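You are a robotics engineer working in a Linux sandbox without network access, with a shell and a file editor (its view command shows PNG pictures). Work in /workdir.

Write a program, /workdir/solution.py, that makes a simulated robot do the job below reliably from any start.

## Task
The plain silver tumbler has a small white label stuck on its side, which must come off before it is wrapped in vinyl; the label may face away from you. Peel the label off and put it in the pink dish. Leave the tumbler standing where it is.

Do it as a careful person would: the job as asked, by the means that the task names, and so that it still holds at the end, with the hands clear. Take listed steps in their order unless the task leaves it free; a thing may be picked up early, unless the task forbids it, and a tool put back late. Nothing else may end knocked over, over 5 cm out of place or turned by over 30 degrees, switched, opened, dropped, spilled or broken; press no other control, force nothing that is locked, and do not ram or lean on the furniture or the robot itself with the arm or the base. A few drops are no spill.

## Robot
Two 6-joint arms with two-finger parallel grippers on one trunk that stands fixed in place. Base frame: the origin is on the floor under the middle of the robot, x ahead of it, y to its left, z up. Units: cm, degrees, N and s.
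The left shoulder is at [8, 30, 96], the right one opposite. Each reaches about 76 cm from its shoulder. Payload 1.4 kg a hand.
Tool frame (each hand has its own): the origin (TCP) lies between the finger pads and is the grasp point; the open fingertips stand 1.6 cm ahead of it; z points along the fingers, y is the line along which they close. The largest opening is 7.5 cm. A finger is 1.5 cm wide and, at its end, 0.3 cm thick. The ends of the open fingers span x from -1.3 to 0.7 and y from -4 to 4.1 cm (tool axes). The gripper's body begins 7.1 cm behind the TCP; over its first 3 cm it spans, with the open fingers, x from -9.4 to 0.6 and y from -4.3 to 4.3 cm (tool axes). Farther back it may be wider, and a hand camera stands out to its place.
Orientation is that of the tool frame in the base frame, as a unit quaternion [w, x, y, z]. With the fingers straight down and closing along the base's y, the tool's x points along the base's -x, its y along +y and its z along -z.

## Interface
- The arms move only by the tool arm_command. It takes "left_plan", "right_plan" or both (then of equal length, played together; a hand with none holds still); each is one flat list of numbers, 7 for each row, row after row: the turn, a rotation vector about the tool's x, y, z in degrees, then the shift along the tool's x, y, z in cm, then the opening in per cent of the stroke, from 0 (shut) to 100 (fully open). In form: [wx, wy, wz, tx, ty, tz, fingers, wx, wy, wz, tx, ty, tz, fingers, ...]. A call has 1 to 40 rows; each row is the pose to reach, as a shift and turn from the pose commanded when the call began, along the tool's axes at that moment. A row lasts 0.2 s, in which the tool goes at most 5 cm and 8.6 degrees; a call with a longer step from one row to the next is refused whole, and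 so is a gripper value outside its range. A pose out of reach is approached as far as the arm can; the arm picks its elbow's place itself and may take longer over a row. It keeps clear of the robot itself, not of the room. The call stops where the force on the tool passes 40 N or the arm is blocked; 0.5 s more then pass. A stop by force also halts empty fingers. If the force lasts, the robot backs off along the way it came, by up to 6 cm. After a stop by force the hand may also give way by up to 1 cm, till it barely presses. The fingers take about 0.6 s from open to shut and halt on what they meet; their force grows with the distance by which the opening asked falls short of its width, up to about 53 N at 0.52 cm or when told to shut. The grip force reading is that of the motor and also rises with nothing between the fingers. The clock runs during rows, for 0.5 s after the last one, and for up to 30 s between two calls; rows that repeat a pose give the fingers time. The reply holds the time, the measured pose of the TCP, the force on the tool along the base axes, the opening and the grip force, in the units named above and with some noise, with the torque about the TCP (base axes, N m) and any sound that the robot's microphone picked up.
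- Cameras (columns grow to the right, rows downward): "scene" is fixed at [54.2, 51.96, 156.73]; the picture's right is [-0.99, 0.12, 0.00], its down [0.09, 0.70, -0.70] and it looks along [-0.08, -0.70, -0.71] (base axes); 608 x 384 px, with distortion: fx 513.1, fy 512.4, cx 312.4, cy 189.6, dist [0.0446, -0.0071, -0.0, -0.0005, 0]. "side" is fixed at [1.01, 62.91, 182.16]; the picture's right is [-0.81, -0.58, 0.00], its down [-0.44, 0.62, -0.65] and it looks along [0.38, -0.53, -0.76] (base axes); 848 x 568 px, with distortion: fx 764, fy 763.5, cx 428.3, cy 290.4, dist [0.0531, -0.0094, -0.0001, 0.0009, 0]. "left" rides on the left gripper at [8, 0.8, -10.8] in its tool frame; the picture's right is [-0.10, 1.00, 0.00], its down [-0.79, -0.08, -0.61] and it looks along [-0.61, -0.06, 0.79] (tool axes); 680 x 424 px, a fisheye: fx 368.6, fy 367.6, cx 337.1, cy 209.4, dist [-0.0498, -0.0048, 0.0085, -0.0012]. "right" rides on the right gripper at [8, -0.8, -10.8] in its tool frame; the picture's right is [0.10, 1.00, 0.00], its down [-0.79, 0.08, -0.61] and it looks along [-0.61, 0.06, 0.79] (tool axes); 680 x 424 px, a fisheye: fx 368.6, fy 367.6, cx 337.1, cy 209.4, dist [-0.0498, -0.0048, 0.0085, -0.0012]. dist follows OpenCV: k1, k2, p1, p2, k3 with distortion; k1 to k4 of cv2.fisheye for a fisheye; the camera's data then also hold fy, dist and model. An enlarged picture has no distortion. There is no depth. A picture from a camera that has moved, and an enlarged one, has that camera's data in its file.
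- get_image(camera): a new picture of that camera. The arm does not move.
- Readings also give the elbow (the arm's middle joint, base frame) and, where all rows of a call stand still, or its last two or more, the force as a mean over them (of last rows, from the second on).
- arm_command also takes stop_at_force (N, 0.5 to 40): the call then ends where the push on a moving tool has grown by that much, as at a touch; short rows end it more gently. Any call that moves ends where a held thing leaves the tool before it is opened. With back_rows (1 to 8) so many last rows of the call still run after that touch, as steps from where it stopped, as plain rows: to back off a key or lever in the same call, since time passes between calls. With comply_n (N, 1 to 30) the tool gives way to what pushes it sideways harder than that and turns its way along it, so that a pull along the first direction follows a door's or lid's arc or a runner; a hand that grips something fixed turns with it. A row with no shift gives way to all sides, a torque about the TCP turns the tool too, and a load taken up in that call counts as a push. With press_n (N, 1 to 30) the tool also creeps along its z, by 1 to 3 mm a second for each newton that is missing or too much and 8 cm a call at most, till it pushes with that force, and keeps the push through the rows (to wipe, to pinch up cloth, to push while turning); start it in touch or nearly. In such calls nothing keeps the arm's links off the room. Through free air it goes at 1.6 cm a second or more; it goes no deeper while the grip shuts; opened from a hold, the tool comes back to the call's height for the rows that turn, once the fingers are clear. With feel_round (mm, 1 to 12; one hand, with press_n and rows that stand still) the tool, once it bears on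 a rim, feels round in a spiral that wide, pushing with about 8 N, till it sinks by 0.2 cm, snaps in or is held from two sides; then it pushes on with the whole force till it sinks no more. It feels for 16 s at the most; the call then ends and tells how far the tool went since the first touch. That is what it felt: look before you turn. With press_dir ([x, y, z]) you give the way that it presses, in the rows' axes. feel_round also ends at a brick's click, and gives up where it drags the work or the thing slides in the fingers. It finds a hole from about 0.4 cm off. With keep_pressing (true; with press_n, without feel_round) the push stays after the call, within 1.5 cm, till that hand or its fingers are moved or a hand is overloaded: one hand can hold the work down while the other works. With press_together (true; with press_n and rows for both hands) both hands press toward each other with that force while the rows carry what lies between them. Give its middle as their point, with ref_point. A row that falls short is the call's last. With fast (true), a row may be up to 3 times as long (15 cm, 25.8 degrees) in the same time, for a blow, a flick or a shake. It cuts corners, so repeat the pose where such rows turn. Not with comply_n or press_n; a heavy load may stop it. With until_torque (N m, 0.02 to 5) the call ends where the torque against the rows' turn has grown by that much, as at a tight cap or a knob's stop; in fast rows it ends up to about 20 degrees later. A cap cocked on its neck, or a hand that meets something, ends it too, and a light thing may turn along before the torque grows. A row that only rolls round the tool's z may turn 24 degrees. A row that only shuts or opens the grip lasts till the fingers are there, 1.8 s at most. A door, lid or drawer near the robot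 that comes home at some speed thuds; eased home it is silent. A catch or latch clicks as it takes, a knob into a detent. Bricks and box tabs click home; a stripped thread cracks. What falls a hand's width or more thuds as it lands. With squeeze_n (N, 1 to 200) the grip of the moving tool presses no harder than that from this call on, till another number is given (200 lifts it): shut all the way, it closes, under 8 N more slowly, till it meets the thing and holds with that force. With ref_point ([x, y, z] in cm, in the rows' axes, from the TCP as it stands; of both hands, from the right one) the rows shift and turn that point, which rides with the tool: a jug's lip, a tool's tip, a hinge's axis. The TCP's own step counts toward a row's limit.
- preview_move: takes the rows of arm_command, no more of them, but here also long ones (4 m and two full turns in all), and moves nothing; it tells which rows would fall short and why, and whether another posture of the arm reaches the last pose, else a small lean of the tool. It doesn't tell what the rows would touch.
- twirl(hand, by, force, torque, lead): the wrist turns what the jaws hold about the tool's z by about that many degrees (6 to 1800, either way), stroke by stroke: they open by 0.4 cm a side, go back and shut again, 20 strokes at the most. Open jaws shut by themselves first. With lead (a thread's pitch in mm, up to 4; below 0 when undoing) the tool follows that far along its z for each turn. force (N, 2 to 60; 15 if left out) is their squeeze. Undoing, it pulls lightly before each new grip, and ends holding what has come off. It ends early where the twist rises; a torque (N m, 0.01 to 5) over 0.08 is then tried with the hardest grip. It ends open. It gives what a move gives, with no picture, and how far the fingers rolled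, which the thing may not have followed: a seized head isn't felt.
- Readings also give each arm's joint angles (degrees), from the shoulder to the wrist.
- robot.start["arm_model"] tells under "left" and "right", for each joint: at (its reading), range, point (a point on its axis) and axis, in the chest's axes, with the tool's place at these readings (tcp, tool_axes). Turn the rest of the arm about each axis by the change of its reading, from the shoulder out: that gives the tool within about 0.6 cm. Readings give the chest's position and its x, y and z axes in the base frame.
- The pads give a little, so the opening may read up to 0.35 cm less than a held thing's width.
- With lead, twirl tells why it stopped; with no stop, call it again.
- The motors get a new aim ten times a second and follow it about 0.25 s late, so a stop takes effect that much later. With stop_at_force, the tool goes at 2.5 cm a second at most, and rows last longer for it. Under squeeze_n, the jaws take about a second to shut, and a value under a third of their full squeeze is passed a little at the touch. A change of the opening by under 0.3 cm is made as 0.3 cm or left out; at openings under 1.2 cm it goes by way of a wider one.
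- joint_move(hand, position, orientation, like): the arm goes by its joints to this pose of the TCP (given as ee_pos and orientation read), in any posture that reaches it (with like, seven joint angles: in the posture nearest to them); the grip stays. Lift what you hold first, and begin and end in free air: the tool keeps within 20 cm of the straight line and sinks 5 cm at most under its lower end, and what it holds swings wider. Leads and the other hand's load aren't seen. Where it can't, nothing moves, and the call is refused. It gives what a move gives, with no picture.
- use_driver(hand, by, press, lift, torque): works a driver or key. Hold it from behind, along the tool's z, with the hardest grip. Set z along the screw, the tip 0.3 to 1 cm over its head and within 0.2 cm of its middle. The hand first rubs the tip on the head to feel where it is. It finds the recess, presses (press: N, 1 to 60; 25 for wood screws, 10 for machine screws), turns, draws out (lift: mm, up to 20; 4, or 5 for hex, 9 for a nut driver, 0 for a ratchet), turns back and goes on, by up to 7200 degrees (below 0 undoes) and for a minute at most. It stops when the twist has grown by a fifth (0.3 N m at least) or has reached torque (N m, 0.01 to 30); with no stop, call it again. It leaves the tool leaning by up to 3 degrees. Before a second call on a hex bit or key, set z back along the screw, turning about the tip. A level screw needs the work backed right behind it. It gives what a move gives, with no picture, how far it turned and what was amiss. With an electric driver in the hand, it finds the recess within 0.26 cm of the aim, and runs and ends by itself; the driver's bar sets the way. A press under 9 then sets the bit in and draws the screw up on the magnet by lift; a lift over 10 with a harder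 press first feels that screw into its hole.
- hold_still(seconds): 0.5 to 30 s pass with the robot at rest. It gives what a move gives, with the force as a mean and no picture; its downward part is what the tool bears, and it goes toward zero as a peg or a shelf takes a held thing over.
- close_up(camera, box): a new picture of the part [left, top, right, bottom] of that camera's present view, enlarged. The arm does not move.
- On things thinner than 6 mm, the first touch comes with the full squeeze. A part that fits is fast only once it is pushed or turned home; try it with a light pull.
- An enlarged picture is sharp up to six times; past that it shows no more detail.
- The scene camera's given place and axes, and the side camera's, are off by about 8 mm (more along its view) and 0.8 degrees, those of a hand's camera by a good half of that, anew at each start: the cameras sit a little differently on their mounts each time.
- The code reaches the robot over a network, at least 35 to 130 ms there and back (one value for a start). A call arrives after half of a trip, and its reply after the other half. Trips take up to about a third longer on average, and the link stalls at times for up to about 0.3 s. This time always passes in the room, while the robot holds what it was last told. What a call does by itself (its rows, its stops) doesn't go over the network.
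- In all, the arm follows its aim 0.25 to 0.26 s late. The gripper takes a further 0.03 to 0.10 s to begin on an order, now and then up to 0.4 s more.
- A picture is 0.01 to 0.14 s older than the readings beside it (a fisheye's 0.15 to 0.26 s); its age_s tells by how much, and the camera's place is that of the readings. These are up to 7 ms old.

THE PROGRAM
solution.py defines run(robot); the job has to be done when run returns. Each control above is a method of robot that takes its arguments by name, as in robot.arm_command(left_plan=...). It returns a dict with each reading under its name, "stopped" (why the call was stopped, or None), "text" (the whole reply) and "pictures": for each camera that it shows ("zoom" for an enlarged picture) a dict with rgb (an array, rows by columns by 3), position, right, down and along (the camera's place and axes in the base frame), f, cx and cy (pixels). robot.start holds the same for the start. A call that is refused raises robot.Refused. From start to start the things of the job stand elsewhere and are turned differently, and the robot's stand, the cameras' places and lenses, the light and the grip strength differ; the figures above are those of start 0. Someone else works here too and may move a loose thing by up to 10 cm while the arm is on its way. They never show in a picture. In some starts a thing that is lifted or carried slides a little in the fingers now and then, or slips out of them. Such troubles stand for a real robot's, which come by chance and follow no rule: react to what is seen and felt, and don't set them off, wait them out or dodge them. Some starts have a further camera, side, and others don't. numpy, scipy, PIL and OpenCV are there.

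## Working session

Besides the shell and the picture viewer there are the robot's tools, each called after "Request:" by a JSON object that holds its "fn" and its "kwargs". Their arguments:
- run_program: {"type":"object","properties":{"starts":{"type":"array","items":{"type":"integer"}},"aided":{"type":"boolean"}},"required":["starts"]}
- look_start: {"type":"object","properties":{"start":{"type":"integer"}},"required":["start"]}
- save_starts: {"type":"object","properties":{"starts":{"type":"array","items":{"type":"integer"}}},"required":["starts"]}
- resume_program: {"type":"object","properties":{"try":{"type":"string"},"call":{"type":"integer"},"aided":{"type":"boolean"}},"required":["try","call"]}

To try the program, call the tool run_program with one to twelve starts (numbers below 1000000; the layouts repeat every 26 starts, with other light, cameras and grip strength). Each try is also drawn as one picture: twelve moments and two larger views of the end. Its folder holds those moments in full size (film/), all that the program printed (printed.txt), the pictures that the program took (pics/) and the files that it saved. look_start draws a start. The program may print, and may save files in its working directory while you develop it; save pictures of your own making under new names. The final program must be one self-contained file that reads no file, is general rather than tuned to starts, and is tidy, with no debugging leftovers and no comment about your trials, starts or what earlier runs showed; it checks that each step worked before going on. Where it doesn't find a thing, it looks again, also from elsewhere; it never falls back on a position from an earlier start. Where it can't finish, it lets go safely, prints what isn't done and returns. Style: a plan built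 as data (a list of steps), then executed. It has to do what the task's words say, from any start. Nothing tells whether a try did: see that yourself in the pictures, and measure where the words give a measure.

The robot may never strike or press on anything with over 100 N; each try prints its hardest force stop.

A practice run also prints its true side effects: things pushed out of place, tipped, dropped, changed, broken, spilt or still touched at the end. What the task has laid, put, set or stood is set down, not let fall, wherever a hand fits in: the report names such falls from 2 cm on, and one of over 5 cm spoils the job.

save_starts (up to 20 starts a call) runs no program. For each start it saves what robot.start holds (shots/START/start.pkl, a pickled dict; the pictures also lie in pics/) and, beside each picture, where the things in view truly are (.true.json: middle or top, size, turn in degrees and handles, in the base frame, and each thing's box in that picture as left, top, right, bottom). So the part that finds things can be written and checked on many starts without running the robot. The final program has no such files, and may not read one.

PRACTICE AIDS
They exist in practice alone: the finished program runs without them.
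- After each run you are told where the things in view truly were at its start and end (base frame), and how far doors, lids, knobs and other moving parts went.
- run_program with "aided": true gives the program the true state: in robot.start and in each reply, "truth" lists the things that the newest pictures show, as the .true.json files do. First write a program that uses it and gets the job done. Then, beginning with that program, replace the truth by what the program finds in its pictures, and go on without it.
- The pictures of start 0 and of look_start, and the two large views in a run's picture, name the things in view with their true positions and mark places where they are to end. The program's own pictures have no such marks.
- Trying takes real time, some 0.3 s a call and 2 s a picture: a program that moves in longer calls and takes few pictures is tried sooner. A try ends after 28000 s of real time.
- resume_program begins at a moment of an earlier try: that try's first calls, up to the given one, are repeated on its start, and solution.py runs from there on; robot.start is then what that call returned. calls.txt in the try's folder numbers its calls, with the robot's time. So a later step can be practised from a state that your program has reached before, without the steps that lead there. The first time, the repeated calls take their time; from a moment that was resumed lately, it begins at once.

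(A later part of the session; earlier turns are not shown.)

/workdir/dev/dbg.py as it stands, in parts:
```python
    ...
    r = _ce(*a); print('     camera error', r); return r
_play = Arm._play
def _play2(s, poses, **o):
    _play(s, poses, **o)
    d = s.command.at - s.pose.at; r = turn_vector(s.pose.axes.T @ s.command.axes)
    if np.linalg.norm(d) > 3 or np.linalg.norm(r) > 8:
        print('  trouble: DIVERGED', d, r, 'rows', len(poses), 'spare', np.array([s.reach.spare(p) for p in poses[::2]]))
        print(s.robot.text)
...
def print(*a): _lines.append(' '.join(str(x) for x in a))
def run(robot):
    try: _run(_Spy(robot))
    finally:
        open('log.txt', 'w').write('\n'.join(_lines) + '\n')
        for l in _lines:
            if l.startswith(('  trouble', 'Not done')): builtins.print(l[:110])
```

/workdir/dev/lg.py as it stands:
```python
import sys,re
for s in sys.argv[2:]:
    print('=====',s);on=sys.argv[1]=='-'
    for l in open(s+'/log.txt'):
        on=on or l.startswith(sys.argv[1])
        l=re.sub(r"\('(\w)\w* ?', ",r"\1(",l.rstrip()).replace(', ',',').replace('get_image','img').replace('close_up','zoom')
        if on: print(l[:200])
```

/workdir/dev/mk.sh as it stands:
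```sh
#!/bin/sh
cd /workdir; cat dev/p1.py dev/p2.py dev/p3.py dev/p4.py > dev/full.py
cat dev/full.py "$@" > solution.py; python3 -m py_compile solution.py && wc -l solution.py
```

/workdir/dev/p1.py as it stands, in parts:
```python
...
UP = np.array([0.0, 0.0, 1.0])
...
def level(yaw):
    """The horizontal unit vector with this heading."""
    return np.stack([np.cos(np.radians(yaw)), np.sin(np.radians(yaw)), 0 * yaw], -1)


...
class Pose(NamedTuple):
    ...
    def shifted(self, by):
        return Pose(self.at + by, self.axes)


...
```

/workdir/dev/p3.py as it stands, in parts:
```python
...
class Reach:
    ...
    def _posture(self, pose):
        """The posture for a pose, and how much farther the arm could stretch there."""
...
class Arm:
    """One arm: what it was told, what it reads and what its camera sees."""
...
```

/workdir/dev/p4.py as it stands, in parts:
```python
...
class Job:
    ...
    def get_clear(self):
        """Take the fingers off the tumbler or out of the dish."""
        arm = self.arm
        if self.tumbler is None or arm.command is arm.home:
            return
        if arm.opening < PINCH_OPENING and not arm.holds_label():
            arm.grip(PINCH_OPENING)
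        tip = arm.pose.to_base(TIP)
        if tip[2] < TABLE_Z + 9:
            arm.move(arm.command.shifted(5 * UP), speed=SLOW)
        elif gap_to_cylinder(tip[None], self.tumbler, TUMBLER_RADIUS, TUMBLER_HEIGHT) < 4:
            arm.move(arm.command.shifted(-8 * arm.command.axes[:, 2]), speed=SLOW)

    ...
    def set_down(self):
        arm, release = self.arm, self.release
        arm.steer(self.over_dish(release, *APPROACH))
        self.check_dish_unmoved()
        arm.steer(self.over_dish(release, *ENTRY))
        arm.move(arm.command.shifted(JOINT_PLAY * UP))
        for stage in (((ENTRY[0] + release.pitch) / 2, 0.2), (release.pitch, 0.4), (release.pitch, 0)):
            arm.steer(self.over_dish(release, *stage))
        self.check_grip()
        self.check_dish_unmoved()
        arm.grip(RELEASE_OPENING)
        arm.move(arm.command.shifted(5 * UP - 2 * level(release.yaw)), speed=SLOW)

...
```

Request:
{"fn": "run_program", "kwargs": {"starts": [56,66,54,60,41,37,43,44,46,47,50,51], "aided": true}}

```text
start 56: the program ran to its end; ended at 85 s after 47 calls; force stops 0; side effects: none; picture: runs/040_start56/film.png
truly, at the start (base frame, cm): size label middle [68.3, 10.0, 95.0], turned -90.0 degrees; scrap dish middle [77.2, -10.0, 81.5], turned -131.0 degrees; blank tumbler middle [72.0, 10.0, 90.2], turned -180.0 degrees; vinyl squeegee middle [79.0, -40.1, 80.5], turned -82.0 degrees; vinyl wad middle [76.3, -11.1, 81.1], turned -131.0 degrees; vinyl wad middle [78.0, -9.2, 81.0], turned -131.0 degrees; resin ball middle [80.2, 47.9, 82.3], turned -90.0 degrees
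truly, at the end (base frame, cm): size label middle [76.2, -9.9, 80.9], turned -113.0 degrees; scrap dish middle [76.8, -10.1, 81.5], turned -130.0 degrees; blank tumbler middle [72.1, 10.0, 90.2], turned -180.0 degrees; resin ball middle [80.2, 47.9, 82.3], turned -90.0 degrees; vinyl wad middle [75.8, -11.2, 81.1], turned -130.0 degrees; vinyl squeegee middle [79.0, -40.1, 80.5], turned -82.0 degrees
truly, parts that move: weeding pen button slides from 0 (shut) to 5 (open) mm: -0 at the start, -0 to -0 on the way, -0 at the end

start 66: the program ran to its end; ended at 87 s after 46 calls; force stops 0; side effects: none; picture: runs/040_start66/film.png
truly, at the start (base frame, cm): size label middle [73.3, 5.0, 95.0], turned -90.0 degrees; scrap dish middle [79.7, -12.1, 81.5], turned 161.0 degrees; vinyl wad middle [78.3, -11.6, 81.1], turned 161.0 degrees; blank tumbler middle [77.0, 5.0, 90.2], turned -180.0 degrees
truly, at the end (base frame, cm): size label middle [77.9, -13.5, 80.4], turned 164.0 degrees; scrap dish middle [78.7, -12.3, 81.5], turned 160.0 degrees; blank tumbler middle [77.1, 5.0, 90.2], turned -179.0 degrees
truly, parts that move: weeding pen button slides from 0 (shut) to 5 (open) mm: -0 at the start, -0 to -0 on the way, -0 at the end

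start 54: the program ran to its end; ended at 85 s after 46 calls; force stops 0; side effects: none; picture: runs/040_start54/film.png
truly, at the start (base frame, cm): size label middle [68.3, 5.0, 95.0], turned -90.0 degrees; scrap dish middle [77.4, -12.9, 81.5], turned 147.0 degrees; blank tumbler middle [72.0, 5.0, 90.2], turned -180.0 degrees; vinyl wad middle [76.1, -12.1, 81.1], turned 147.0 degrees; vinyl wad middle [78.3, -13.6, 81.0], turned 147.0 degrees; resin ball middle [80.2, 42.9, 82.3], turned -90.0 degrees; vinyl squeegee middle [79.0, -45.1, 80.5], turned -82.0 degrees
truly, at the end (base frame, cm): size label middle [76.4, -13.5, 81.1], turned 175.0 degrees; scrap dish middle [77.0, -13.0, 81.5], turned 147.0 degrees; blank tumbler middle [72.1, 5.0, 90.2], turned 179.0 degrees; resin ball middle [80.2, 42.9, 82.3], turned -90.0 degrees; vinyl wad middle [75.7, -12.2, 81.1], turned 147.0 degrees
truly, parts that move: weeding pen button slides from 0 (shut) to 5 (open) mm: -0 at the start, -0 to -0 on the way, -0 at the end

start 60: the program ran to its end; ended at 77 s after 45 calls; force stops 0; side effects: size label was let fall 3 cm into its place; picture: runs/040_start60/film.png
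truly, at the start (base frame, cm): size label middle [68.3, 5.0, 95.0], turned -90.0 degrees; scrap dish middle [76.2, -17.0, 81.5], turned -119.0 degrees; vinyl wad middle [75.5, -18.3, 81.1], turned -119.0 degrees; vinyl wad middle [76.8, -16.1, 81.0], turned -119.0 degrees; blank tumbler middle [72.0, 5.0, 90.2], turned -180.0 degrees; resin ball middle [80.2, 42.9, 82.3], turned -90.0 degrees; vinyl squeegee middle [79.0, -45.1, 80.5], turned -82.0 degrees
truly, at the end (base frame, cm): size label middle [77.3, -17.2, 80.9], turned 18.0 degrees; scrap dish middle [76.2, -17.0, 81.5], turned -119.0 degrees; blank tumbler middle [72.0, 5.0, 90.2], turned 180.0 degrees; vinyl wad middle [75.5, -18.6, 81.1], turned -120.0 degrees; resin ball middle [80.2, 42.9, 82.3], turned -90.0 degrees; vinyl wad middle [76.8, -16.1, 81.0], turned -119.0 degrees
truly, parts that move: weeding pen button slides from 0 (shut) to 5 (open) mm: -0 at the start, -0 to -0 on the way, -0 at the end

start 41: the program ran to its end; ended at 87 s after 45 calls; force stops 0; side effects: none; picture: runs/040_start41/film.png
truly, at the start (base frame, cm): size label middle [68.3, 10.0, 95.0], turned -90.0 degrees; scrap dish middle [65.1, -7.5, 81.5], turned -147.0 degrees; vinyl wad middle [63.9, -8.3, 81.1], turned -147.0 degrees; vinyl wad middle [66.1, -7.0, 81.0], turned -147.0 degrees; blank tumbler middle [72.0, 10.0, 90.2], turned -180.0 degrees; vinyl squeegee middle [79.0, -40.1, 80.5], turned -82.0 degrees
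truly, at the end (base frame, cm): size label middle [64.7, -6.9, 81.1], turned -17.0 degrees; scrap dish middle [64.1, -6.8, 81.5], turned -149.0 degrees; vinyl wad middle [62.8, -7.6, 81.1], turned -150.0 degrees; vinyl wad middle [65.1, -6.3, 81.0], turned -148.0 degrees; blank tumbler middle [72.0, 10.0, 90.2], turned 180.0 degrees; vinyl squeegee middle [79.0, -40.1, 80.5], turned -82.0 degrees
truly, parts that move: weeding pen button slides from 0 (shut) to 5 (open) mm: -0 at the start, -0 to -0 on the way, -0 at the end

start 37: the program ran to its end; ended at 81 s after 45 calls; force stops 0; side effects: size label was let fall 3 cm into its place; picture: runs/040_start37/film.png
truly, at the start (base frame, cm): size label middle [73.3, 0.0, 95.0], turned -90.0 degrees; scrap dish middle [58.7, -8.5, 81.5], turned -152.0 degrees; vinyl wad middle [57.4, -9.2, 81.1], turned -152.0 degrees; vinyl wad middle [59.7, -8.0, 81.0], turned -152.0 degrees
truly, at the end (base frame, cm): size label middle [58.2, -6.7, 80.4], turned 151.0 degrees; scrap dish middle [58.7, -8.5, 81.5], turned -152.0 degrees; vinyl wad middle [57.4, -9.2, 81.1], turned -152.0 degrees; vinyl wad middle [59.7, -8.1, 81.0], turned -152.0 degrees
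truly, parts that move: weeding pen button slides from 0 (shut) to 5 (open) mm: -0 at the start, -0 to -0 on the way, -0 at the end

start 43: the program ran to its end; ended at 75 s after 42 calls; force stops 0; side effects: size label was let fall 3 cm into its place; picture: runs/040_start43/film.png
truly, at the start (base frame, cm): size label middle [63.3, 5.0, 95.0], turned -90.0 degrees; scrap dish middle [56.1, -10.8, 81.5], turned -122.0 degrees; vinyl wad middle [55.3, -12.1, 81.1], turned -122.0 degrees; vinyl wad middle [56.7, -9.9, 81.0], turned -122.0 degrees; blank tumbler middle [67.0, 5.0, 90.2], turned -180.0 degrees; resin ball middle [75.2, 42.9, 82.3], turned -90.0 degrees; vinyl squeegee middle [74.0, -45.1, 80.5], turned -82.0 degrees; tumbler cradle middle [79.5, -32.0, 82.1], turned -90.0 degrees; vinyl overhang middle [79.2, 15.1, 83.6], its own corners [[78.7, 15.2, 80.0], [78.7, 15.2, 80.0], [79.6, 14.9, 80.0], [79.6, 14.9, 80.0]], 39% lying open; eye bolt middle [80.0, 43.4, 80.8], turned 100.0 degrees
truly, at the end (base frame, cm): size label middle [53.9, -10.4, 80.4], turned -45.0 degrees; scrap dish middle [56.0, -10.6, 81.5], turned -122.0 degrees; vinyl wad middle [55.2, -11.9, 81.1], turned -122.0 degrees; vinyl wad middle [56.7, -9.7, 81.0], turned -122.0 degrees; vinyl squeegee middle [74.0, -45.1, 80.5], turned -82.0 degrees; blank tumbler middle [67.0, 5.0, 90.2], turned 180.0 degrees; tumbler cradle middle [79.5, -32.0, 82.1], turned -90.0 degrees; resin ball middle [75.2, 42.9, 82.3], turned -90.0 degrees
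truly, parts that move: weeding pen button slides from 0 (shut) to 5 (open) mm: -0 at the start, -0 to -0 on the way, -0 at the end
  trouble: stopped in row 7 (left hand): the held thing left the tool; the commanded pose is now the measured

start 44: the program ran to its end; ended at 86 s after 47 calls; force stops 0; side effects: none; picture: runs/040_start44/film.png
truly, at the start (base frame, cm): size label middle [68.3, 5.0, 95.0], turned -90.0 degrees; scrap dish middle [71.8, -10.5, 81.5], turned -165.0 degrees; vinyl wad middle [70.4, -10.9, 81.1], turned -165.0 degrees; vinyl wad middle [72.9, -10.3, 81.0], turned -165.0 degrees; blank tumbler middle [72.0, 5.0, 90.2], turned -180.0 degrees; resin ball middle [80.2, 42.9, 82.3], turned -90.0 degrees; vinyl squeegee middle [79.0, -45.1, 80.5], turned -82.0 degrees
truly, at the end (base frame, cm): size label middle [71.3, -9.1, 80.4], turned 157.0 degrees; scrap dish middle [71.8, -10.5, 81.5], turned -165.0 degrees; vinyl wad middle [70.3, -11.0, 81.1], turned -164.0 degrees; blank tumbler middle [72.1, 5.0, 90.2], turned 180.0 degrees; resin ball middle [80.2, 42.9, 82.3], turned -90.0 degrees; vinyl wad middle [72.9, -10.3, 81.0], turned -165.0 degrees
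truly, parts that move: weeding pen button slides from 0 (shut) to 5 (open) mm: -0 at the start, -0 to -0 on the way, -0 at the end

start 46: the program ran to its end; ended at 85 s after 47 calls; force stops 0; side effects: none; picture: runs/040_start46/film.png
truly, at the start (base frame, cm): size label middle [63.3, 5.0, 95.0], turned -90.0 degrees; scrap dish middle [69.2, -12.1, 81.5], turned 58.0 degrees; vinyl wad middle [68.6, -13.0, 81.0], turned 58.0 degrees; vinyl wad middle [70.0, -10.8, 81.1], turned 58.0 degrees; blank tumbler middle [67.0, 5.0, 90.2], turned -180.0 degrees; resin ball middle [75.2, 42.9, 82.3], turned -90.0 degrees; vinyl squeegee middle [74.0, -45.1, 80.5], turned -82.0 degrees; tumbler cradle middle [79.5, -32.0, 82.1], turned -90.0 degrees; vinyl overhang middle [79.2, 15.1, 83.6], its own corners [[78.7, 15.2, 80.0], [78.7, 15.2, 80.0], [79.6, 14.9, 80.0], [79.6, 14.9, 80.0]], 39% lying open; eye bolt middle [80.0, 43.4, 80.8], turned 100.0 degrees
truly, at the end (base frame, cm): size label middle [68.8, -11.9, 80.8], turned -125.0 degrees; scrap dish middle [69.2, -12.1, 81.5], turned 58.0 degrees; blank tumbler middle [67.0, 5.0, 90.2], turned -180.0 degrees; resin ball middle [75.2, 42.9, 82.3], turned -90.0 degrees; vinyl wad middle [68.4, -13.1, 81.0], turned 58.0 degrees; vinyl wad middle [70.0, -10.8, 81.1], turned 58.0 degrees; vinyl overhang middle [79.2, 15.1, 83.6], its own corners [[78.7, 15.2, 80.0], [78.7, 15.2, 80.0], [79.6, 14.9, 80.0], [79.6, 14.9, 80.0]], 39% lying open; vinyl squeegee middle [74.0, -45.1, 80.5], turned -82.0 degrees; eye bolt middle [80.0, 43.4, 80.8], turned 100.0 degrees; tumbler cradle middle [79.5, -32.0, 82.1], turned -90.0 degrees
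truly, parts that move: weeding pen button slides from 0 (shut) to 5 (open) mm: -0 at the start, -0 to -0 on the way, -0 at the end

start 47: the program ran to its end; ended at 79 s after 45 calls; force stops 0; side effects: none; picture: runs/040_start47/film.png
truly, at the start (base frame, cm): size label middle [68.3, 5.0, 95.0], turned -90.0 degrees; scrap dish middle [64.6, -19.3, 81.5], turned -37.0 degrees; vinyl wad middle [63.8, -18.6, 81.0], turned -37.0 degrees; vinyl wad middle [65.8, -20.2, 81.1], turned -37.0 degrees; blank tumbler middle [72.0, 5.0, 90.2], turned -180.0 degrees; resin ball middle [80.2, 42.9, 82.3], turned -90.0 degrees; vinyl squeegee middle [79.0, -45.1, 80.5], turned -82.0 degrees
truly, at the end (base frame, cm): size label middle [63.3, -20.4, 80.4], turned -128.0 degrees; scrap dish middle [64.6, -19.3, 81.5], turned -37.0 degrees; vinyl wad middle [63.7, -18.6, 81.0], turned -37.0 degrees; vinyl wad middle [65.8, -20.2, 81.1], turned -37.0 degrees; blank tumbler middle [72.5, 5.1, 90.2], turned -180.0 degrees; resin ball middle [80.2, 42.9, 82.3], turned -90.0 degrees

start 50: the program ran to its end; ended at 86 s after 46 calls; force stops 0; side effects: size label was let fall 3 cm into its place; picture: runs/040_start50/film.png
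truly, at the start (base frame, cm): size label middle [63.3, 10.0, 95.0], turned -90.0 degrees; scrap dish middle [63.0, -2.2, 81.5], turned -20.0 degrees; blank tumbler middle [67.0, 10.0, 90.2], turned -180.0 degrees; vinyl wad middle [62.0, -1.8, 81.0], turned -20.0 degrees; vinyl squeegee middle [74.0, -40.1, 80.5], turned -82.0 degrees; vinyl wad middle [64.4, -2.7, 81.1], turned -20.0 degrees; resin ball middle [75.2, 47.9, 82.3], turned -90.0 degrees; tumbler cradle middle [79.5, -27.0, 82.1], turned -90.0 degrees; vinyl overhang middle [79.2, 20.1, 83.6], its own corners [[78.7, 20.2, 80.0], [78.7, 20.2, 80.0], [79.6, 19.9, 80.0], [79.6, 19.9, 80.0]], 39% lying open; paint brush middle [79.5, -48.0, 80.4], turned -2.0 degrees
truly, at the end (base frame, cm): size label middle [60.6, -3.0, 80.4], turned 10.0 degrees; scrap dish middle [63.0, -2.2, 81.5], turned -20.0 degrees; blank tumbler middle [67.0, 10.0, 90.2], turned 180.0 degrees; vinyl wad middle [62.0, -1.8, 81.0], turned -20.0 degrees; vinyl squeegee middle [74.0, -40.1, 80.5], turned -82.0 degrees; vinyl wad middle [64.4, -2.7, 81.1], turned -20.0 degrees; tumbler cradle middle [79.5, -27.0, 82.1], turned -90.0 degrees; resin ball middle [75.2, 47.9, 82.3], turned -90.0 degrees; vinyl overhang middle [79.2, 20.1, 83.6], its own corners [[78.7, 20.2, 80.0], [78.7, 20.2, 80.0], [79.6, 19.9, 80.0], [79.6, 19.9, 80.0]], 39% lying open; paint brush middle [79.5, -48.0, 80.4], turned -2.0 degrees
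truly, parts that move: weeding pen button slides from 0 (shut) to 5 (open) mm: -0 at the start, -0 to -0 on the way, -0 at the end

start 51: the program ran to its end; ended at 84 s after 45 calls; force stops 0; side effects: none; picture: runs/040_start51/film.png
truly, at the start (base frame, cm): size label middle [63.3, 5.0, 95.0], turned -90.0 degrees; scrap dish middle [50.4, -13.0, 81.5], turned 156.0 degrees; vinyl wad middle [49.0, -12.4, 81.1], turned 156.0 degrees; vinyl wad middle [51.4, -13.5, 81.0], turned 156.0 degrees; blank tumbler middle [67.0, 5.0, 90.2], turned -180.0 degrees; resin ball middle [75.2, 42.9, 82.3], turned -90.0 degrees; vinyl squeegee middle [74.0, -45.1, 80.5], turned -82.0 degrees; tumbler cradle middle [79.5, -32.0, 82.1], turned -90.0 degrees; vinyl overhang middle [79.2, 15.1, 83.6], its own corners [[78.7, 15.2, 80.0], [78.7, 15.2, 80.0], [79.6, 14.9, 80.0], [79.6, 14.9, 80.0]], 39% lying open; eye bolt middle [80.0, 43.4, 80.8], turned 100.0 degrees
truly, at the end (base frame, cm): size label middle [51.0, -11.6, 80.4], turned 116.0 degrees; scrap dish middle [50.4, -13.0, 81.5], turned 156.0 degrees; vinyl wad middle [48.5, -12.3, 81.1], turned 158.0 degrees; vinyl wad middle [51.4, -13.5, 81.0], turned 156.0 degrees; vinyl squeegee middle [74.0, -45.1, 80.5], turned -82.0 degrees; blank tumbler middle [67.0, 5.0, 90.2], turned 180.0 degrees; tumbler cradle middle [79.5, -32.0, 82.1], turned -90.0 degrees; resin ball middle [75.2, 42.9, 82.3], turned -90.0 degrees
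truly, parts that move: weeding pen button slides from 0 (shut) to 5 (open) mm: -0 at the start, -0 to -0 on the way, -0 at the end
```

```bash
cd /workdir && python3 dev/lg.py 'carry' runs/040_start66 runs/040_start41 runs/040_start56 | cut -c1-170 | grep -v '^take\|^see that the t\|Done' | awk '/^see that it/{c=3} /^=====/{c=-1} c!=0{print; if(c>0)c--}' ; python3 dev/lg.py 'set the f' runs/040_start47 | cut -c1-170 | head -32
```

```text
===== runs/040_start66
carry it to the dish
  #28 t=51.3 right [72.61,-11.56,92.8] w=1.57  [s([72.8,-11.0,94.0])]
  #29 img [s([72.8,-11.0,94.0],5.0,92),s([79.7,-12.1,81.5],161.0,0),b([77.1,5.0,90.2],-179.0,0)]
     dish [ 81.05 -12.62  78.14] tilt [-0.48  2.55] tip [-7.49  1.01 14.4 ] pitch -4 low 7.98 plan [-2.8  0. ] [-2.1  0. ] [-1. 27. 90.] spare 9.1
set it down in the dish
  #30 t=55.3 right [75.98,-12.6,85.96] w=1.57  [s([76.3,-11.9,87.0])]
  #31 img [s([76.3,-11.9,87.0],-180.0,85),s([79.7,-12.1,81.5],161.0,0),b([77.1,5.0,90.2],-179.0,0)]
     shows 36 of 36
  #32 t=57.7 right [76.88,-12.67,83.43] w=1.57  [s([77.2,-12.0,84.3])]
  #33 t=59.1 right [76.61,-12.74,83.37] w=1.57  [s([77.0,-12.0,84.1])]
  #34 t=60.8 right [76.79,-12.63,83.28] w=1.57  [s([77.2,-11.9,83.8])]
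  #35 t=62.4 right [78.41,-12.57,86.6] w=1.57  [s([78.9,-11.8,86.9])]
  #36 t=64.9 right [77.71,-12.78,83.03] w=1.57  [s([78.2,-12.0,83.3])]
  #37 img [s([78.2,-12.0,83.3],179.0,60),s([79.7,-12.0,81.5],161.0,0),b([77.1,5.0,90.2],-179.0,0)]
     shows 19 of 19
  #38 t=67.0 right [77.74,-12.76,83.06] w=2.17  [s([79.6,-13.0,81.1])]
  #39 t=70.1 right [75.58,-12.96,85.89] w=2.17  [s([77.9,-13.5,80.4])]
see that it lies in the dish
  #40 t=79.0 right [75.92,-14.04,97.52] w=2.17  [s([77.9,-13.5,80.4])]
  #41 t=80.3 right [75.93,-14.05,97.55] w=2.17  [s([77.9,-13.5,80.4])]
===== runs/040_start41
carry it to the dish
  #28 t=51.7 left [58.99,-4.26,91.0] w=1.56  [s([58.5,-4.2,93.1])]
  #29 img [s([58.5,-4.2,93.1],179.0,94),s([65.1,-7.5,81.5],-147.0,0),b([72.0,10.0,90.2],180.0,0)]
     dish [66.64 -7.4  77.07] tilt [0.33 3.57] tip [-7.    2.67 13.49] pitch -3 low 7.30 plan [-2.1  0.7] [0.  0.7] [-17.  39. -75.] spare 7.0
set it down in the dish
  #30 t=55.5 left [62.44,-6.38,85.77] w=1.56  [s([61.9,-6.6,87.7])]
  #31 img [s([61.9,-6.6,87.7],-105.0,90),s([65.1,-7.5,81.5],-147.0,0),b([72.0,10.0,90.2],180.0,0)]
     shows 36 of 36
  #32 t=58.0 left [63.4,-6.34,82.59] w=1.56  [s([63.0,-6.7,84.4])]
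  #33 t=59.5 left [63.33,-6.26,82.62] w=1.56  [s([63.0,-6.6,84.3])]
  #34 t=61.5 left [63.39,-6.07,82.36] w=1.56  [s([63.3,-6.6,83.5])]
  #35 t=63.7 left [66.41,-6.7,84.03] w=1.56  [s([66.5,-7.4,85.4])]
  #36 t=65.9 left [65.62,-6.18,81.47] w=1.56  [s([65.4,-6.7,82.1])]
  #37 img [s([65.4,-6.7,82.1],-40.0,52),s([65.2,-7.5,81.5],-147.0,0),b([72.0,10.0,90.2],180.0,0)]
     shows 16 of 21
  #38 t=68.0 left [65.69,-6.24,81.6] w=2.14  [s([65.6,-7.2,81.3])]
  #39 t=71.0 left [63.58,-5.27,84.1] w=2.16  [s([64.7,-6.9,81.1])]
see that it lies in the dish
  #40 t=79.7 left [65.43,-6.47,96.61] w=2.16  [s([64.7,-6.9,81.1])]
  #41 img [s([64.7,-6.9,81.1],-17.0,24),s([64.1,-6.8,81.5],-149.0,0),b([72.0,10.0,90.2],180.0,0)]
===== runs/040_start56
carry it to the dish
  #30 t=51.3 right [69.98,-9.5,94.77] w=1.56  [s([72.6,-9.0,93.0])]
  #31 img [s([72.6,-9.0,93.0],-3.0,93),s([77.2,-10.0,81.5],-131.0,0),b([72.1,10.0,90.2],-180.0,0)]
     dish [77.12 -9.59 81.81] tilt [ 3.67 -3.12] tip [-4.83  1.07 13.39] pitch -3 low 7.47 plan [-2.8  0. ] [-0.7 -0.7] [ 2. 36. 75.] spare 7.7
set it down in the dish
  #32 t=54.7 right [71.15,-10.18,89.17] w=1.56  [s([73.5,-9.8,87.3])]
  #33 img [s([73.5,-9.8,87.3],-97.0,88),s([77.2,-10.0,81.5],-131.0,0),b([72.1,10.0,90.2],-180.0,0)]
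     shows 33 of 36
  #34 t=57.0 right [72.49,-10.02,86.71] w=1.56  [s([74.7,-9.7,84.7])]
  #35 t=58.4 right [72.41,-10.07,86.63] w=1.56  [s([74.6,-9.7,84.4])]
  #36 t=60.2 right [72.32,-10.08,86.25] w=1.56  [s([74.1,-9.8,83.8])]
  #37 t=62.4 right [75.24,-10.61,88.61] w=1.56  [s([76.5,-10.3,86.1])]
  #38 t=64.5 right [75.05,-10.68,86.71] w=1.56  [s([76.2,-10.4,84.3])]
  #39 img [s([76.2,-10.4,84.3],-152.0,55),s([77.1,-10.0,81.5],-130.0,0),b([72.1,10.0,90.2],-180.0,0)]
     shows 22 of 23
  #40 t=66.6 right [75.03,-10.69,86.68] w=2.16  [s([76.6,-9.8,80.9])]
  #41 t=69.6 right [72.92,-10.98,89.46] w=2.16  [s([76.2,-9.9,80.9])]
see that it lies in the dish
  #42 t=78.3 right [72.07,-11.13,101.29] w=2.16  [s([76.2,-9.9,80.9])]
  #43 img [s([76.2,-9.9,80.9],-113.0,34),s([76.8,-10.1,81.5],-130.0,0),b([72.1,10.0,90.2],-180.0,0)]
===== runs/040_start47
set the fingertips beside the label
     lean (4,0) right spare 3.74
  #13 t=19.6 right [56.29,6.31,97.63] w=3.04  [s([68.3,5.0,95.0])]
  #14 zoom [s([68.3,5.0,95.0],-90.0,90),s([64.6,-19.3,81.5],-37.0,0),b([72.0,5.0,90.2],-180.0,0)]
     label-tip [ 0.27 -1.2   9.77] rot [ 0.46 -3.37 -0.46] at [67.65  5.23 96.8 ] spare 11.3
     lean (4,0) right spare 4.42
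  #15 t=22.0 right [60.5,5.01,96.42] w=3.04  [s([68.3,5.0,95.0])]
  #16 zoom [s([68.3,5.0,95.0],-90.0,90),s([64.6,-19.3,81.5],-37.0,0),b([72.0,5.0,90.2],-180.0,0)]
     label-tip [-0.79  0.33  5.5 ] rot [-0.99 -3.87 -0.26] at [67.62  5.18 96.86] spare 9.0
  #17 t=24.2 right [62.21,5.14,97.07] w=3.04  [s([68.3,5.0,95.0])]
  #18 zoom [s([68.3,5.0,95.0],-90.0,90),s([64.6,-19.3,81.5],-37.0,0),b([72.0,5.0,90.2],-180.0,0)]
     label-tip [-0.04  0.04  3.85] rot [-0.27 -3.94 -0.27] at [67.65  5.18 96.81] spare 7.7
  #19 t=26.3 right [63.77,5.07,96.84] w=3.04  [s([68.3,5.0,95.0])]
  #20 zoom [s([68.3,5.0,95.0],-90.0,90),s([64.6,-19.3,81.5],-37.0,0),b([72.0,5.0,90.2],-180.0,0)]
     label-tip [-0.22  0.08  2.3 ] rot [ 0.14 -4.26 -0.23] at [67.67  5.16 96.8 ] spare 6.6
  #21 t=28.4 right [65.15,5.14,97.02] w=3.04  [s([68.3,5.0,95.0])]
  #22 zoom [s([68.3,5.0,95.0],-90.0,90),s([64.6,-19.3,81.5],-37.0,0),b([72.0,5.0,90.2],-180.0,0)]
     label-tip [0.05 0.02 0.96] rot [ 0.12 -4.43 -0.31] at [67.7   5.18 96.77] spare 5.4
  #23 t=31.1 right [66.6,5.24,97.12] w=3.04  [s([68.5,5.0,95.1])]
  #24 zoom [s([68.5,5.0,95.1],-90.0,89),s([64.6,-19.3,81.5],-37.0,0),b([72.1,5.0,90.3],-180.0,1)]
     label-tip [ 0.15 -0.05 -0.23] rot [ 0.16 -3.67 -0.47] at [67.96  5.22 96.81] spare 4.3
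pinch the label
  #25 t=34.2 right [66.72,5.21,97.13] w=1.56  [s([68.8,5.1,95.2])]
peel it off
  #26 t=38.0 right [64.05,5.04,94.99] w=1.56  [s([66.3,4.6,92.9])]
  #27 t=41.3 right [58.08,5.08,95.05] w=1.56  [s([60.4,4.6,93.1])]
carry it to the dish
  #28 t=48.3 right [59.59,-23.96,93.64] w=1.56  [s([62.0,-22.7,92.7])]
  #29 img [s([62.0,-22.7,92.7],42.0,95),s([64.6,-19.3,81.5],-37.0,0),b([72.5,5.1,90.2],-180.0,0)]
     dish [ 64.02 -19.46  81.04] tilt [ 0.25 -2.34] tip [-2.77 -3.33 12.94] pitch -5 low 8.41 plan [-2.1 -2.1] [-0.7 -0.7] [41. 54. 75.] spare 2.0
set it down in the dish
```

```bash
cd /workdir && cat > dev/sz.py <<'EOF'
import sys,re
for d in sys.argv[1:]:
    L=open(d+'/log.txt').read().split('\n');on=False;z=[]
    for l in L:
        if l.startswith('set it down'): on=True;z.append('|')
        elif l.startswith('see that'): on=False
        elif on and ' w=' in l:
            m=re.search(r"'size ', \[([^\]]*)",l)
            if m: z.append(m.group(1).split(', ')[2]+('o' if 'w=2.' in l else '')+('!' if 'left the tool' in l else ''))
    print(d[5:],*z,[re.sub(' +',' ',l[l.index('plan')+5:l.index(' spare')]) for l in L if ' plan [' in l][-1:])
EOF
python3 dev/sz.py runs/035_* runs/036_* runs/040_*; head -c 1500 runs/040_start66/calls.txt; ls runs/040_start66
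```

```text
035_start13 | 89.9 85.7 85.9 84.2 85.0 83.1 80.4o 80.4o ['[-0.7 0. ] [10. 51. 75.]']
035_start19 | 88.0 84.9 85.7 83.1 83.2 81.8 80.4o 80.4o ['[-0.7 1.4] [-15. 51. 75.]']
035_start26 | 88.4 85.3 85.7 83.5 83.9 82.6 81.6o 81.6o ['[-0.7 0. ] [-41. 47. -75.]']
035_start27 | 88.6 85.7 86.1 83.7 84.1 82.3 81.2o 81.2o ['[-0.7 -1.4] [ 7. 51. -75.]']
035_start3 | 88.0 85.5 86.2 84.0 84.1 82.7 80.4o 80.4o ['[-1.4 0. ] [-23. 51. -75.]']
035_start31 | 87.9 85.6 85.7 83.9 84.8 83.0 80.4o 80.4o ['[-1.4 0. ] [-34. 51. -75.]']
035_start32 | 88.0 85.3 85.5 83.5 84.1 82.4 80.8o 80.8o ['[-1.4 0.7] [-25. 51. -75.]']
035_start4 | 87.8 85.4 84.6 84.3 85.6 84.5 80.4o 80.4o ['[-1.4 0. ] [ 2. 39. 75.]']
036_start30 | 88.1 85.6 84.9 84.7 86.1 84.1 80.4o 80.4o ['[-1.4 -0.7] [-0.7 0.7] [ 32. 36. -75.]']
036_start34 | 88.3 85.6 84.9 84.9 85.0 83.8 80.4o 80.4o ['[-2.1 0. ] [-0.7 0.7] [-4. 45. 75.]']
036_start36 | 88.0 85.5 85.8 84.0 84.4 82.6 80.4o 80.4o ['[-1.4 0.7] [-0.7 0.7] [-21. 60. -75.]']
036_start37 | 89.2 85.4 85.5 80.4! 80.4o 80.4o ['[-1.4 0.7] [0.7 1.4] [-38. 48. 75.]']
036_start40 | 87.9 85.4 84.8 84.1 87.3 83.2 80.8o 80.8o ['[-1.4 -0.7] [-1.4 0.7] [ 29. 30. -75.]']
036_start41 | 88.0 84.7 84.5 83.2 84.7 86.0 80.4o 80.4o ['[-1.4 0.7] [0. 1.4] [-32. 45. 75.]']
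036_start42 | 88.0 85.1 85.3 83.6 84.9 81.8 80.4o 80.4o ['[-1.4 -0.7] [-1.4 0.7] [20. 60. 75.]']
036_start43 | 88.5 85.5 85.6 80.4! 80.4 80.4 ['[-1.4 0.7] [-1.4 0. ] [-25. 60. -75.]']
040_start37 | 88.7 84.6 84.7 83.6 85.3 83.3 80.4o 80.4o ['[-0.7 2.8] [0. 0.7] [-53. 42. 75.]']
040_start41 | 87.7 84.4 84.3 83.5 85.4 82.1 81.3o 81.1o ['[-2.1 0.7] [0. 0.7] [-17. 39. -75.]']
040_start43 | 88.0 85.0 85.3 81.0! 80.7 80.4 ['[-2.1 0.7] [-0.7 0.7] [-39. 54. -75.]']
040_start44 | 87.2 85.3 85.4 83.6 85.1 82.7 80.4o 80.4o ['[-2.8 0. ] [0.7 2.1] [ 2. 42. 75.]']
040_start46 | 88.0 85.1 85.2 83.5 84.4 82.2 80.8o 80.8o ['[-2.8 0. ] [-0.7 1.4] [16. 48. 75.]']
040_start47 | 87.1 84.9 85.6 83.7 84.4 83.0 80.4o 80.4o ['[-2.1 -2.1] [-0.7 -0.7] [41. 54. 75.]']
040_start50 | 87.8 85.1 85.1 84.0 85.0 83.5 80.4o 80.4o ['[-2.8 0. ] [-1.4 0. ] [ -0. 51. -75.]']
040_start51 | 87.6 84.7 85.3 83.5 84.0 82.3 80.4o 80.4o ['[-2.1 2.1] [1.4 1.4] [-44. 51. 75.]']
040_start54 | 87.7 84.6 84.3 83.8 86.4 84.0 81.1o 81.1o ['[-2.8 0. ] [-1.4 0. ] [-1. 33. 90.]']
040_start56 | 87.3 84.7 84.4 83.8 86.1 84.3 80.9o 80.9o ['[-2.8 0. ] [-0.7 -0.7] [ 2. 36. 75.]']
040_start60 | 87.4 85.1 84.8 84.0 86.2 83.7 80.9o 80.9o ['[-2.8 0. ] [0. 0.] [ 26. 36. -75.]']
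040_start66 | 87.0 84.3 84.1 83.8 86.9 83.3 81.1o 80.4o ['[-2.8 0. ] [-2.1 0. ] [-1. 27. 90.]']
1 0.1 s get_image
2 0.2 s get_image
3 3.5 s arm_command
4 3.6 s close_up
5 5.5 s arm_command
6 5.6 s close_up
7 11.9 s arm_command
8 12.0 s get_image
9 12.2 s close_up
10 18.5 s arm_command
11 18.6 s close_up
12 19.0 s close_up
13 22.5 s arm_command
14 22.6 s close_up
15 25.2 s arm_command
16 25.3 s close_up
17 27.6 s arm_command
18 27.7 s close_up
19 29.9 s arm_command
20 30.0 s close_up
21 32.1 s arm_command
22 32.2 s close_up
23 34.7 s arm_command
24 34.9 s close_up
25 37.8 s arm_command
26 41.6 s arm_command
27 45.1 s arm_command
28 51.3 s arm_command
29 51.4 s get_image
30 55.3 s arm_command
31 55.4 s get_image
32 57.7 s arm_command
33 59.1 s arm_command
34 60.8 s arm_command
35 62.4 s arm_command
36 64.9 s arm_command
37 65.0 s get_image
38 67.0 s arm_command
39 70.1 s arm_command
40 79.0 s arm_command
41 80.3 s arm_command
42 80.4 s get_image
43 80.6 s close_up
44 87.0 s arm_command
45 87.2 s get_image
46 87.3 s get_image
calls.txt
film
film.png
log.txt
pics
printed.txt
solution.py
```

```bash
cd /workdir && python3 - <<'EOF'
def sub(f,a,b):
    s=open(f).read();assert s.count(a)==1,(f,a,s.count(a));open(f,'w').write(s.replace(a,b))
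sub('dev/p4.py','arm.command.shifted(5 * UP - 2 * level(release.yaw))','arm.command.shifted(5 * UP)')
sub('dev/dbg.py','''    _play(s, poses, **o)
''','''    c0, p0 = (s.reach._posture(p)[0] for p in (s.command, s.pose))
    _play(s, poses, **o)
    c1, p1 = (s.reach._posture(p)[0] for p in (s.command, s.pose))
    _joints.append([s.side == 'left', s.robot.n, *c0, *p0, *c1, *p1])
''')
sub('dev/dbg.py','''_play = Arm._play
''','''_play = Arm._play; _joints = []
''')
sub('dev/dbg.py','''        open('log.txt', 'w')''','''        np.save('joints.npy', np.array(_joints))
        open('log.txt', 'w')''')
EOF
dev/mk.sh dev/dbg.py
```

```text
1186 solution.py
```

Request:
{"fn": "run_program", "kwargs": {"starts": [66,50,47,60], "aided": true}}

```text
start 66: the program ran to its end; ended at 88 s after 46 calls; force stops 0; side effects: size label was let fall 4 cm into its place; picture: runs/041_start66/film.png
truly, at the start (base frame, cm): size label middle [73.3, 5.0, 95.0], turned -90.0 degrees; scrap dish middle [79.7, -12.1, 81.5], turned 161.0 degrees; vinyl wad middle [78.3, -11.6, 81.1], turned 161.0 degrees; blank tumbler middle [77.0, 5.0, 90.2], turned -180.0 degrees
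truly, at the end (base frame, cm): size label middle [79.7, -12.1, 80.9], turned 152.0 degrees; scrap dish middle [79.7, -12.0, 81.5], turned 161.0 degrees
truly, parts that move: weeding pen button slides from 0 (shut) to 5 (open) mm: -0 at the start, -0 to -0 on the way, -0 at the end

start 50: the program ran to its end; ended at 86 s after 46 calls; force stops 0; side effects: size label was let fall 3 cm into its place; picture: runs/041_start50/film.png
truly, at the start (base frame, cm): size label middle [63.3, 10.0, 95.0], turned -90.0 degrees; scrap dish middle [63.0, -2.2, 81.5], turned -20.0 degrees; blank tumbler middle [67.0, 10.0, 90.2], turned -180.0 degrees; vinyl wad middle [62.0, -1.8, 81.0], turned -20.0 degrees; vinyl squeegee middle [74.0, -40.1, 80.5], turned -82.0 degrees; vinyl wad middle [64.4, -2.7, 81.1], turned -20.0 degrees; resin ball middle [75.2, 47.9, 82.3], turned -90.0 degrees; tumbler cradle middle [79.5, -27.0, 82.1], turned -90.0 degrees; vinyl overhang middle [79.2, 20.1, 83.6], its own corners [[78.7, 20.2, 80.0], [78.7, 20.2, 80.0], [79.6, 19.9, 80.0], [79.6, 19.9, 80.0]], 39% lying open; paint brush middle [79.5, -48.0, 80.4], turned -2.0 degrees
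truly, at the end (base frame, cm): size label middle [61.9, -3.9, 80.6], turned -5.0 degrees; scrap dish middle [63.0, -2.2, 81.5], turned -20.0 degrees; blank tumbler middle [67.0, 10.0, 90.2], turned -180.0 degrees; vinyl wad middle [62.0, -1.7, 81.0], turned -21.0 degrees; vinyl squeegee middle [74.0, -40.1, 80.5], turned -82.0 degrees; vinyl wad middle [64.4, -2.7, 81.1], turned -20.0 degrees; tumbler cradle middle [79.5, -27.0, 82.1], turned -90.0 degrees; resin ball middle [75.2, 47.9, 82.3], turned -90.0 degrees; vinyl overhang middle [79.2, 20.1, 83.6], its own corners [[78.7, 20.2, 80.0], [78.7, 20.2, 80.0], [79.6, 19.9, 80.0], [79.6, 19.9, 80.0]], 39% lying open; paint brush middle [79.5, -48.0, 80.4], turned -2.0 degrees
truly, parts that move: weeding pen button slides from 0 (shut) to 5 (open) mm: -0 at the start, -0 to -0 on the way, -0 at the end

start 47: the program ran to its end; ended at 79 s after 45 calls; force stops 0; side effects: none; picture: runs/041_start47/film.png
truly, at the start (base frame, cm): size label middle [68.3, 5.0, 95.0], turned -90.0 degrees; scrap dish middle [64.6, -19.3, 81.5], turned -37.0 degrees; vinyl wad middle [63.8, -18.6, 81.0], turned -37.0 degrees; vinyl wad middle [65.8, -20.2, 81.1], turned -37.0 degrees; blank tumbler middle [72.0, 5.0, 90.2], turned -180.0 degrees; resin ball middle [80.2, 42.9, 82.3], turned -90.0 degrees; vinyl squeegee middle [79.0, -45.1, 80.5], turned -82.0 degrees
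truly, at the end (base frame, cm): size label middle [63.3, -20.5, 80.4], turned -126.0 degrees; scrap dish middle [64.6, -19.3, 81.5], turned -37.0 degrees; vinyl wad middle [63.8, -18.6, 81.0], turned -37.0 degrees; vinyl wad middle [65.8, -20.2, 81.1], turned -37.0 degrees; blank tumbler middle [72.0, 5.0, 90.2], turned 180.0 degrees; resin ball middle [80.2, 42.9, 82.3], turned -90.0 degrees

start 60: the program ran to its end; ended at 77 s after 45 calls; force stops 0; side effects: size label was let fall 3 cm into its place; picture: runs/041_start60/film.png
truly, at the start (base frame, cm): size label middle [68.3, 5.0, 95.0], turned -90.0 degrees; scrap dish middle [76.2, -17.0, 81.5], turned -119.0 degrees; vinyl wad middle [75.5, -18.3, 81.1], turned -119.0 degrees; vinyl wad middle [76.8, -16.1, 81.0], turned -119.0 degrees; blank tumbler middle [72.0, 5.0, 90.2], turned -180.0 degrees; resin ball middle [80.2, 42.9, 82.3], turned -90.0 degrees; vinyl squeegee middle [79.0, -45.1, 80.5], turned -82.0 degrees
truly, at the end (base frame, cm): size label middle [77.2, -17.3, 80.9], turned 17.0 degrees; scrap dish middle [76.2, -17.0, 81.5], turned -119.0 degrees; blank tumbler middle [72.1, 5.0, 90.2], turned 180.0 degrees; vinyl wad middle [75.5, -18.3, 81.1], turned -119.0 degrees; resin ball middle [80.2, 42.9, 82.3], turned -90.0 degrees; vinyl wad middle [76.8, -16.1, 81.0], turned -119.0 degrees
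truly, parts that move: weeding pen button slides from 0 (shut) to 5 (open) mm: -0 at the start, -0 to -0 on the way, -0 at the end
```

```bash
cd /workdir && cat > dev/jt.py <<'EOF'
import numpy as np,sys
np.set_printoptions(precision=1,suppress=True,linewidth=200,sign=' ',floatmode='fixed')
for d in sys.argv[2:]:
    J=np.load(d+'/joints.npy');print(d)
    for r in J[-int(sys.argv[1]):]:
        c0,p0,c1,p1=r[2:].reshape(4,6);print(int(r[1]),'cmd',c1,'dc',c1-c0,'c-p',c1-p1)
EOF
python3 dev/jt.py 14 runs/041_start66 runs/041_start50 | cut -c1-175; python3 dev/sz.py runs/041_*
```

```text
runs/041_start66
25 cmd [ 33.3  83.6  11.3  -7.3 -29.2  -3.1] dc [ 0.0  0.0  0.0  0.0  0.0  0.0] c-p [-0.2  0.5  0.1  0.1  0.2  0.0]
26 cmd [ 34.8  70.5  37.8 -20.8 -30.7  -3.2] dc [  1.5 -13.1  26.5 -13.4  -1.5  -0.1] c-p [ 0.3 -1.2  0.4 -0.6 -0.3 -0.0]
27 cmd [ 38.3  57.6  63.4 -33.6 -34.2  -3.4] dc [  3.5 -12.9  25.6 -12.8  -3.5  -0.2] c-p [ 0.3 -1.0  0.1 -0.4 -0.3 -0.2]
28 cmd [ 15.8  62.7  68.7 -42.2 -16.9  89.8] dc [-22.5   5.1   5.3  -8.7  17.4  93.2] c-p [-0.2  0.7  0.4 -0.5  0.3  0.3]
30 cmd [ 13.8  74.2  53.0 -30.8 -14.7  91.2] dc [ -2.0  11.5 -15.7  11.5   2.1   1.3] c-p [-0.2  0.5 -0.0  0.6  0.2  0.3]
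32 cmd [ 13.5  78.0  46.2 -23.1 -14.4  92.3] dc [-0.3  3.9 -6.9  7.6  0.3  1.1] c-p [-0.1  0.5 -0.0  0.5 -0.1  0.2]
33 cmd [ 13.5  75.3  47.7 -21.9 -14.4  92.3] dc [ 0.0 -2.8  1.6  1.2  0.0  0.0] c-p [-0.1 -1.2 -0.0  1.0 -0.2  0.3]
34 cmd [ 13.5  73.3  43.7  -8.5 -14.2  94.4] dc [-0.0 -2.0 -4.0 13.4  0.3  2.2] c-p [-0.1 -1.1 -0.5  1.1  0.2  0.2]
35 cmd [ 13.1  75.6  29.7  11.5 -12.7  96.1] dc [ -0.5   2.3 -14.0  20.0   1.5   1.7] c-p [-0.2  0.1 -0.2  0.3  0.4  0.4]
36 cmd [ 12.9  76.9  30.8  10.0 -12.6  96.4] dc [-0.1  1.3  1.1 -1.6  0.1  0.3] c-p [-0.1  1.0  0.4 -0.3  0.1  0.5]
38 cmd [ 12.9  76.9  30.8  10.0 -12.6  96.4] dc [ 0.0  0.0  0.0  0.0  0.0  0.0] c-p [-0.1  1.0  0.5 -0.4  0.2  0.2]
39 cmd [ 12.9  71.5  30.1  16.1 -12.6  96.4] dc [ 0.0 -5.4 -0.7  6.1  0.0  0.0] c-p [-0.1 -1.4 -0.0  0.2  0.1  0.2]
41 cmd [  11.9   61.8   22.0   38.0   18.2 -101.0] dc [  -1.1   -9.6   -8.1   21.9   30.8 -197.4] c-p [-0.2 -0.9  0.4 -0.3  0.3 -0.5]
44 cmd [-0.1  5.1 79.8 75.1  0.0 -0.1] dc [-12.0 -56.7  57.8  37.2 -18.2 100.8] c-p [-0.2 -0.4  0.2  0.6 -0.5  0.4]
runs/041_start50
25 cmd [-26.0  36.2  93.2 -35.5  25.7  -6.1] dc [ 0.0  0.0  0.0  0.0  0.0  0.0] c-p [ 0.2  0.7 -0.2  0.0 -0.2  0.2]
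26 cmd [-27.8  31.8 101.0 -38.9  27.5  -6.2] dc [-1.8 -4.4  7.8 -3.3  1.8 -0.1] c-p [-0.4 -0.8  0.2 -0.7  0.7  0.2]
27 cmd [-32.2  23.5 115.0 -44.4  31.9  -6.6] dc [-4.4 -8.3 14.0 -5.5  4.4 -0.4] c-p [-0.4 -0.8  0.4 -0.9  0.7 -0.0]
28 cmd [-40.3  51.2  97.5 -63.0  40.0 -91.8] dc [ -8.1  27.6 -17.6 -18.6   8.1 -85.3] c-p [-0.2  0.8 -0.4 -0.5  0.1 -0.1]
30 cmd [-38.5  54.0  92.6 -52.7  37.5 -83.2] dc [ 1.8  2.9 -4.8 10.2 -2.5  8.6] c-p [ 0.1  0.6 -0.4  0.2 -0.1  0.4]
32 cmd [-37.4  56.5  88.8 -46.1  35.9 -85.5] dc [ 1.1  2.5 -3.9  6.7 -1.6 -2.3] c-p [ 0.2  0.6 -0.5  0.9 -0.0 -0.3]
33 cmd [-37.4  53.5  89.5 -43.9  35.9 -85.5] dc [ 0.0 -3.0  0.8  2.2  0.0  0.0] c-p [ 0.2 -1.1  0.2  0.4 -0.1 -0.3]
34 cmd [-34.9  45.7  81.2  -4.4  26.9 -98.3] dc [  2.5  -7.8  -8.4  39.4  -9.0 -12.7] c-p [ 0.2 -0.9 -1.0  0.9 -0.2 -0.2]
35 cmd [ -31.3   55.7   46.8   39.8   14.5 -103.2] dc [  3.6  10.0 -34.3  44.2 -12.4  -4.9] c-p [ 0.2  1.0 -1.1  0.7 -0.3 -0.1]
36 cmd [ -31.3   57.5   47.6   39.0   14.6 -103.2] dc [-0.0  1.7  0.7 -0.8  0.1  0.0] c-p [ 0.2  1.1 -0.1  0.1 -0.0 -0.1]
38 cmd [ -31.3   57.5   47.6   39.0   14.6 -103.2] dc [ 0.0  0.0  0.0  0.0  0.0  0.0] c-p [ 0.1  1.0 -0.3  0.2  0.0 -0.3]
39 cmd [ -31.3   54.6   41.3   48.0   14.6 -103.2] dc [ 0.0 -2.8 -6.2  9.1  0.0  0.0] c-p [ 0.1 -1.2 -0.5  0.4  0.1 -0.1]
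41 cmd [-35.3  39.2  56.9  24.0   4.5  87.4] dc [ -4.0 -15.4  15.6 -24.1 -10.1 190.6] c-p [-0.3 -0.9  0.1 -0.2  0.1  0.4]
44 cmd [-0.5  5.6 79.0 75.4  0.2 -0.4] dc [ 34.9 -33.6  22.1  51.4  -4.3 -87.8] c-p [-0.0 -0.6 -0.0  0.4 -0.1 -0.6]
041_start47 | 86.8 85.4 85.8 83.8 84.4 82.9 80.4o 80.4o ['[-2.1 -2.1] [-0.7 -0.7] [41. 54. 75.]']
041_start50 | 87.7 85.2 85.2 83.9 85.2 83.7 80.6o 80.6o ['[-2.8 0. ] [-1.4 -0.7] [ -1. 51. -75.]']
041_start60 | 87.3 85.0 84.5 84.1 86.1 84.1 80.9o 80.9o ['[-2.8 0. ] [0. 0.] [ 26. 36. -75.]']
041_start66 | 87.2 84.4 84.1 83.8 85.7 85.2 80.9o 80.9o ['[-2.8 0. ] [-2.1 0. ] [-1. 24. 90.]']
```

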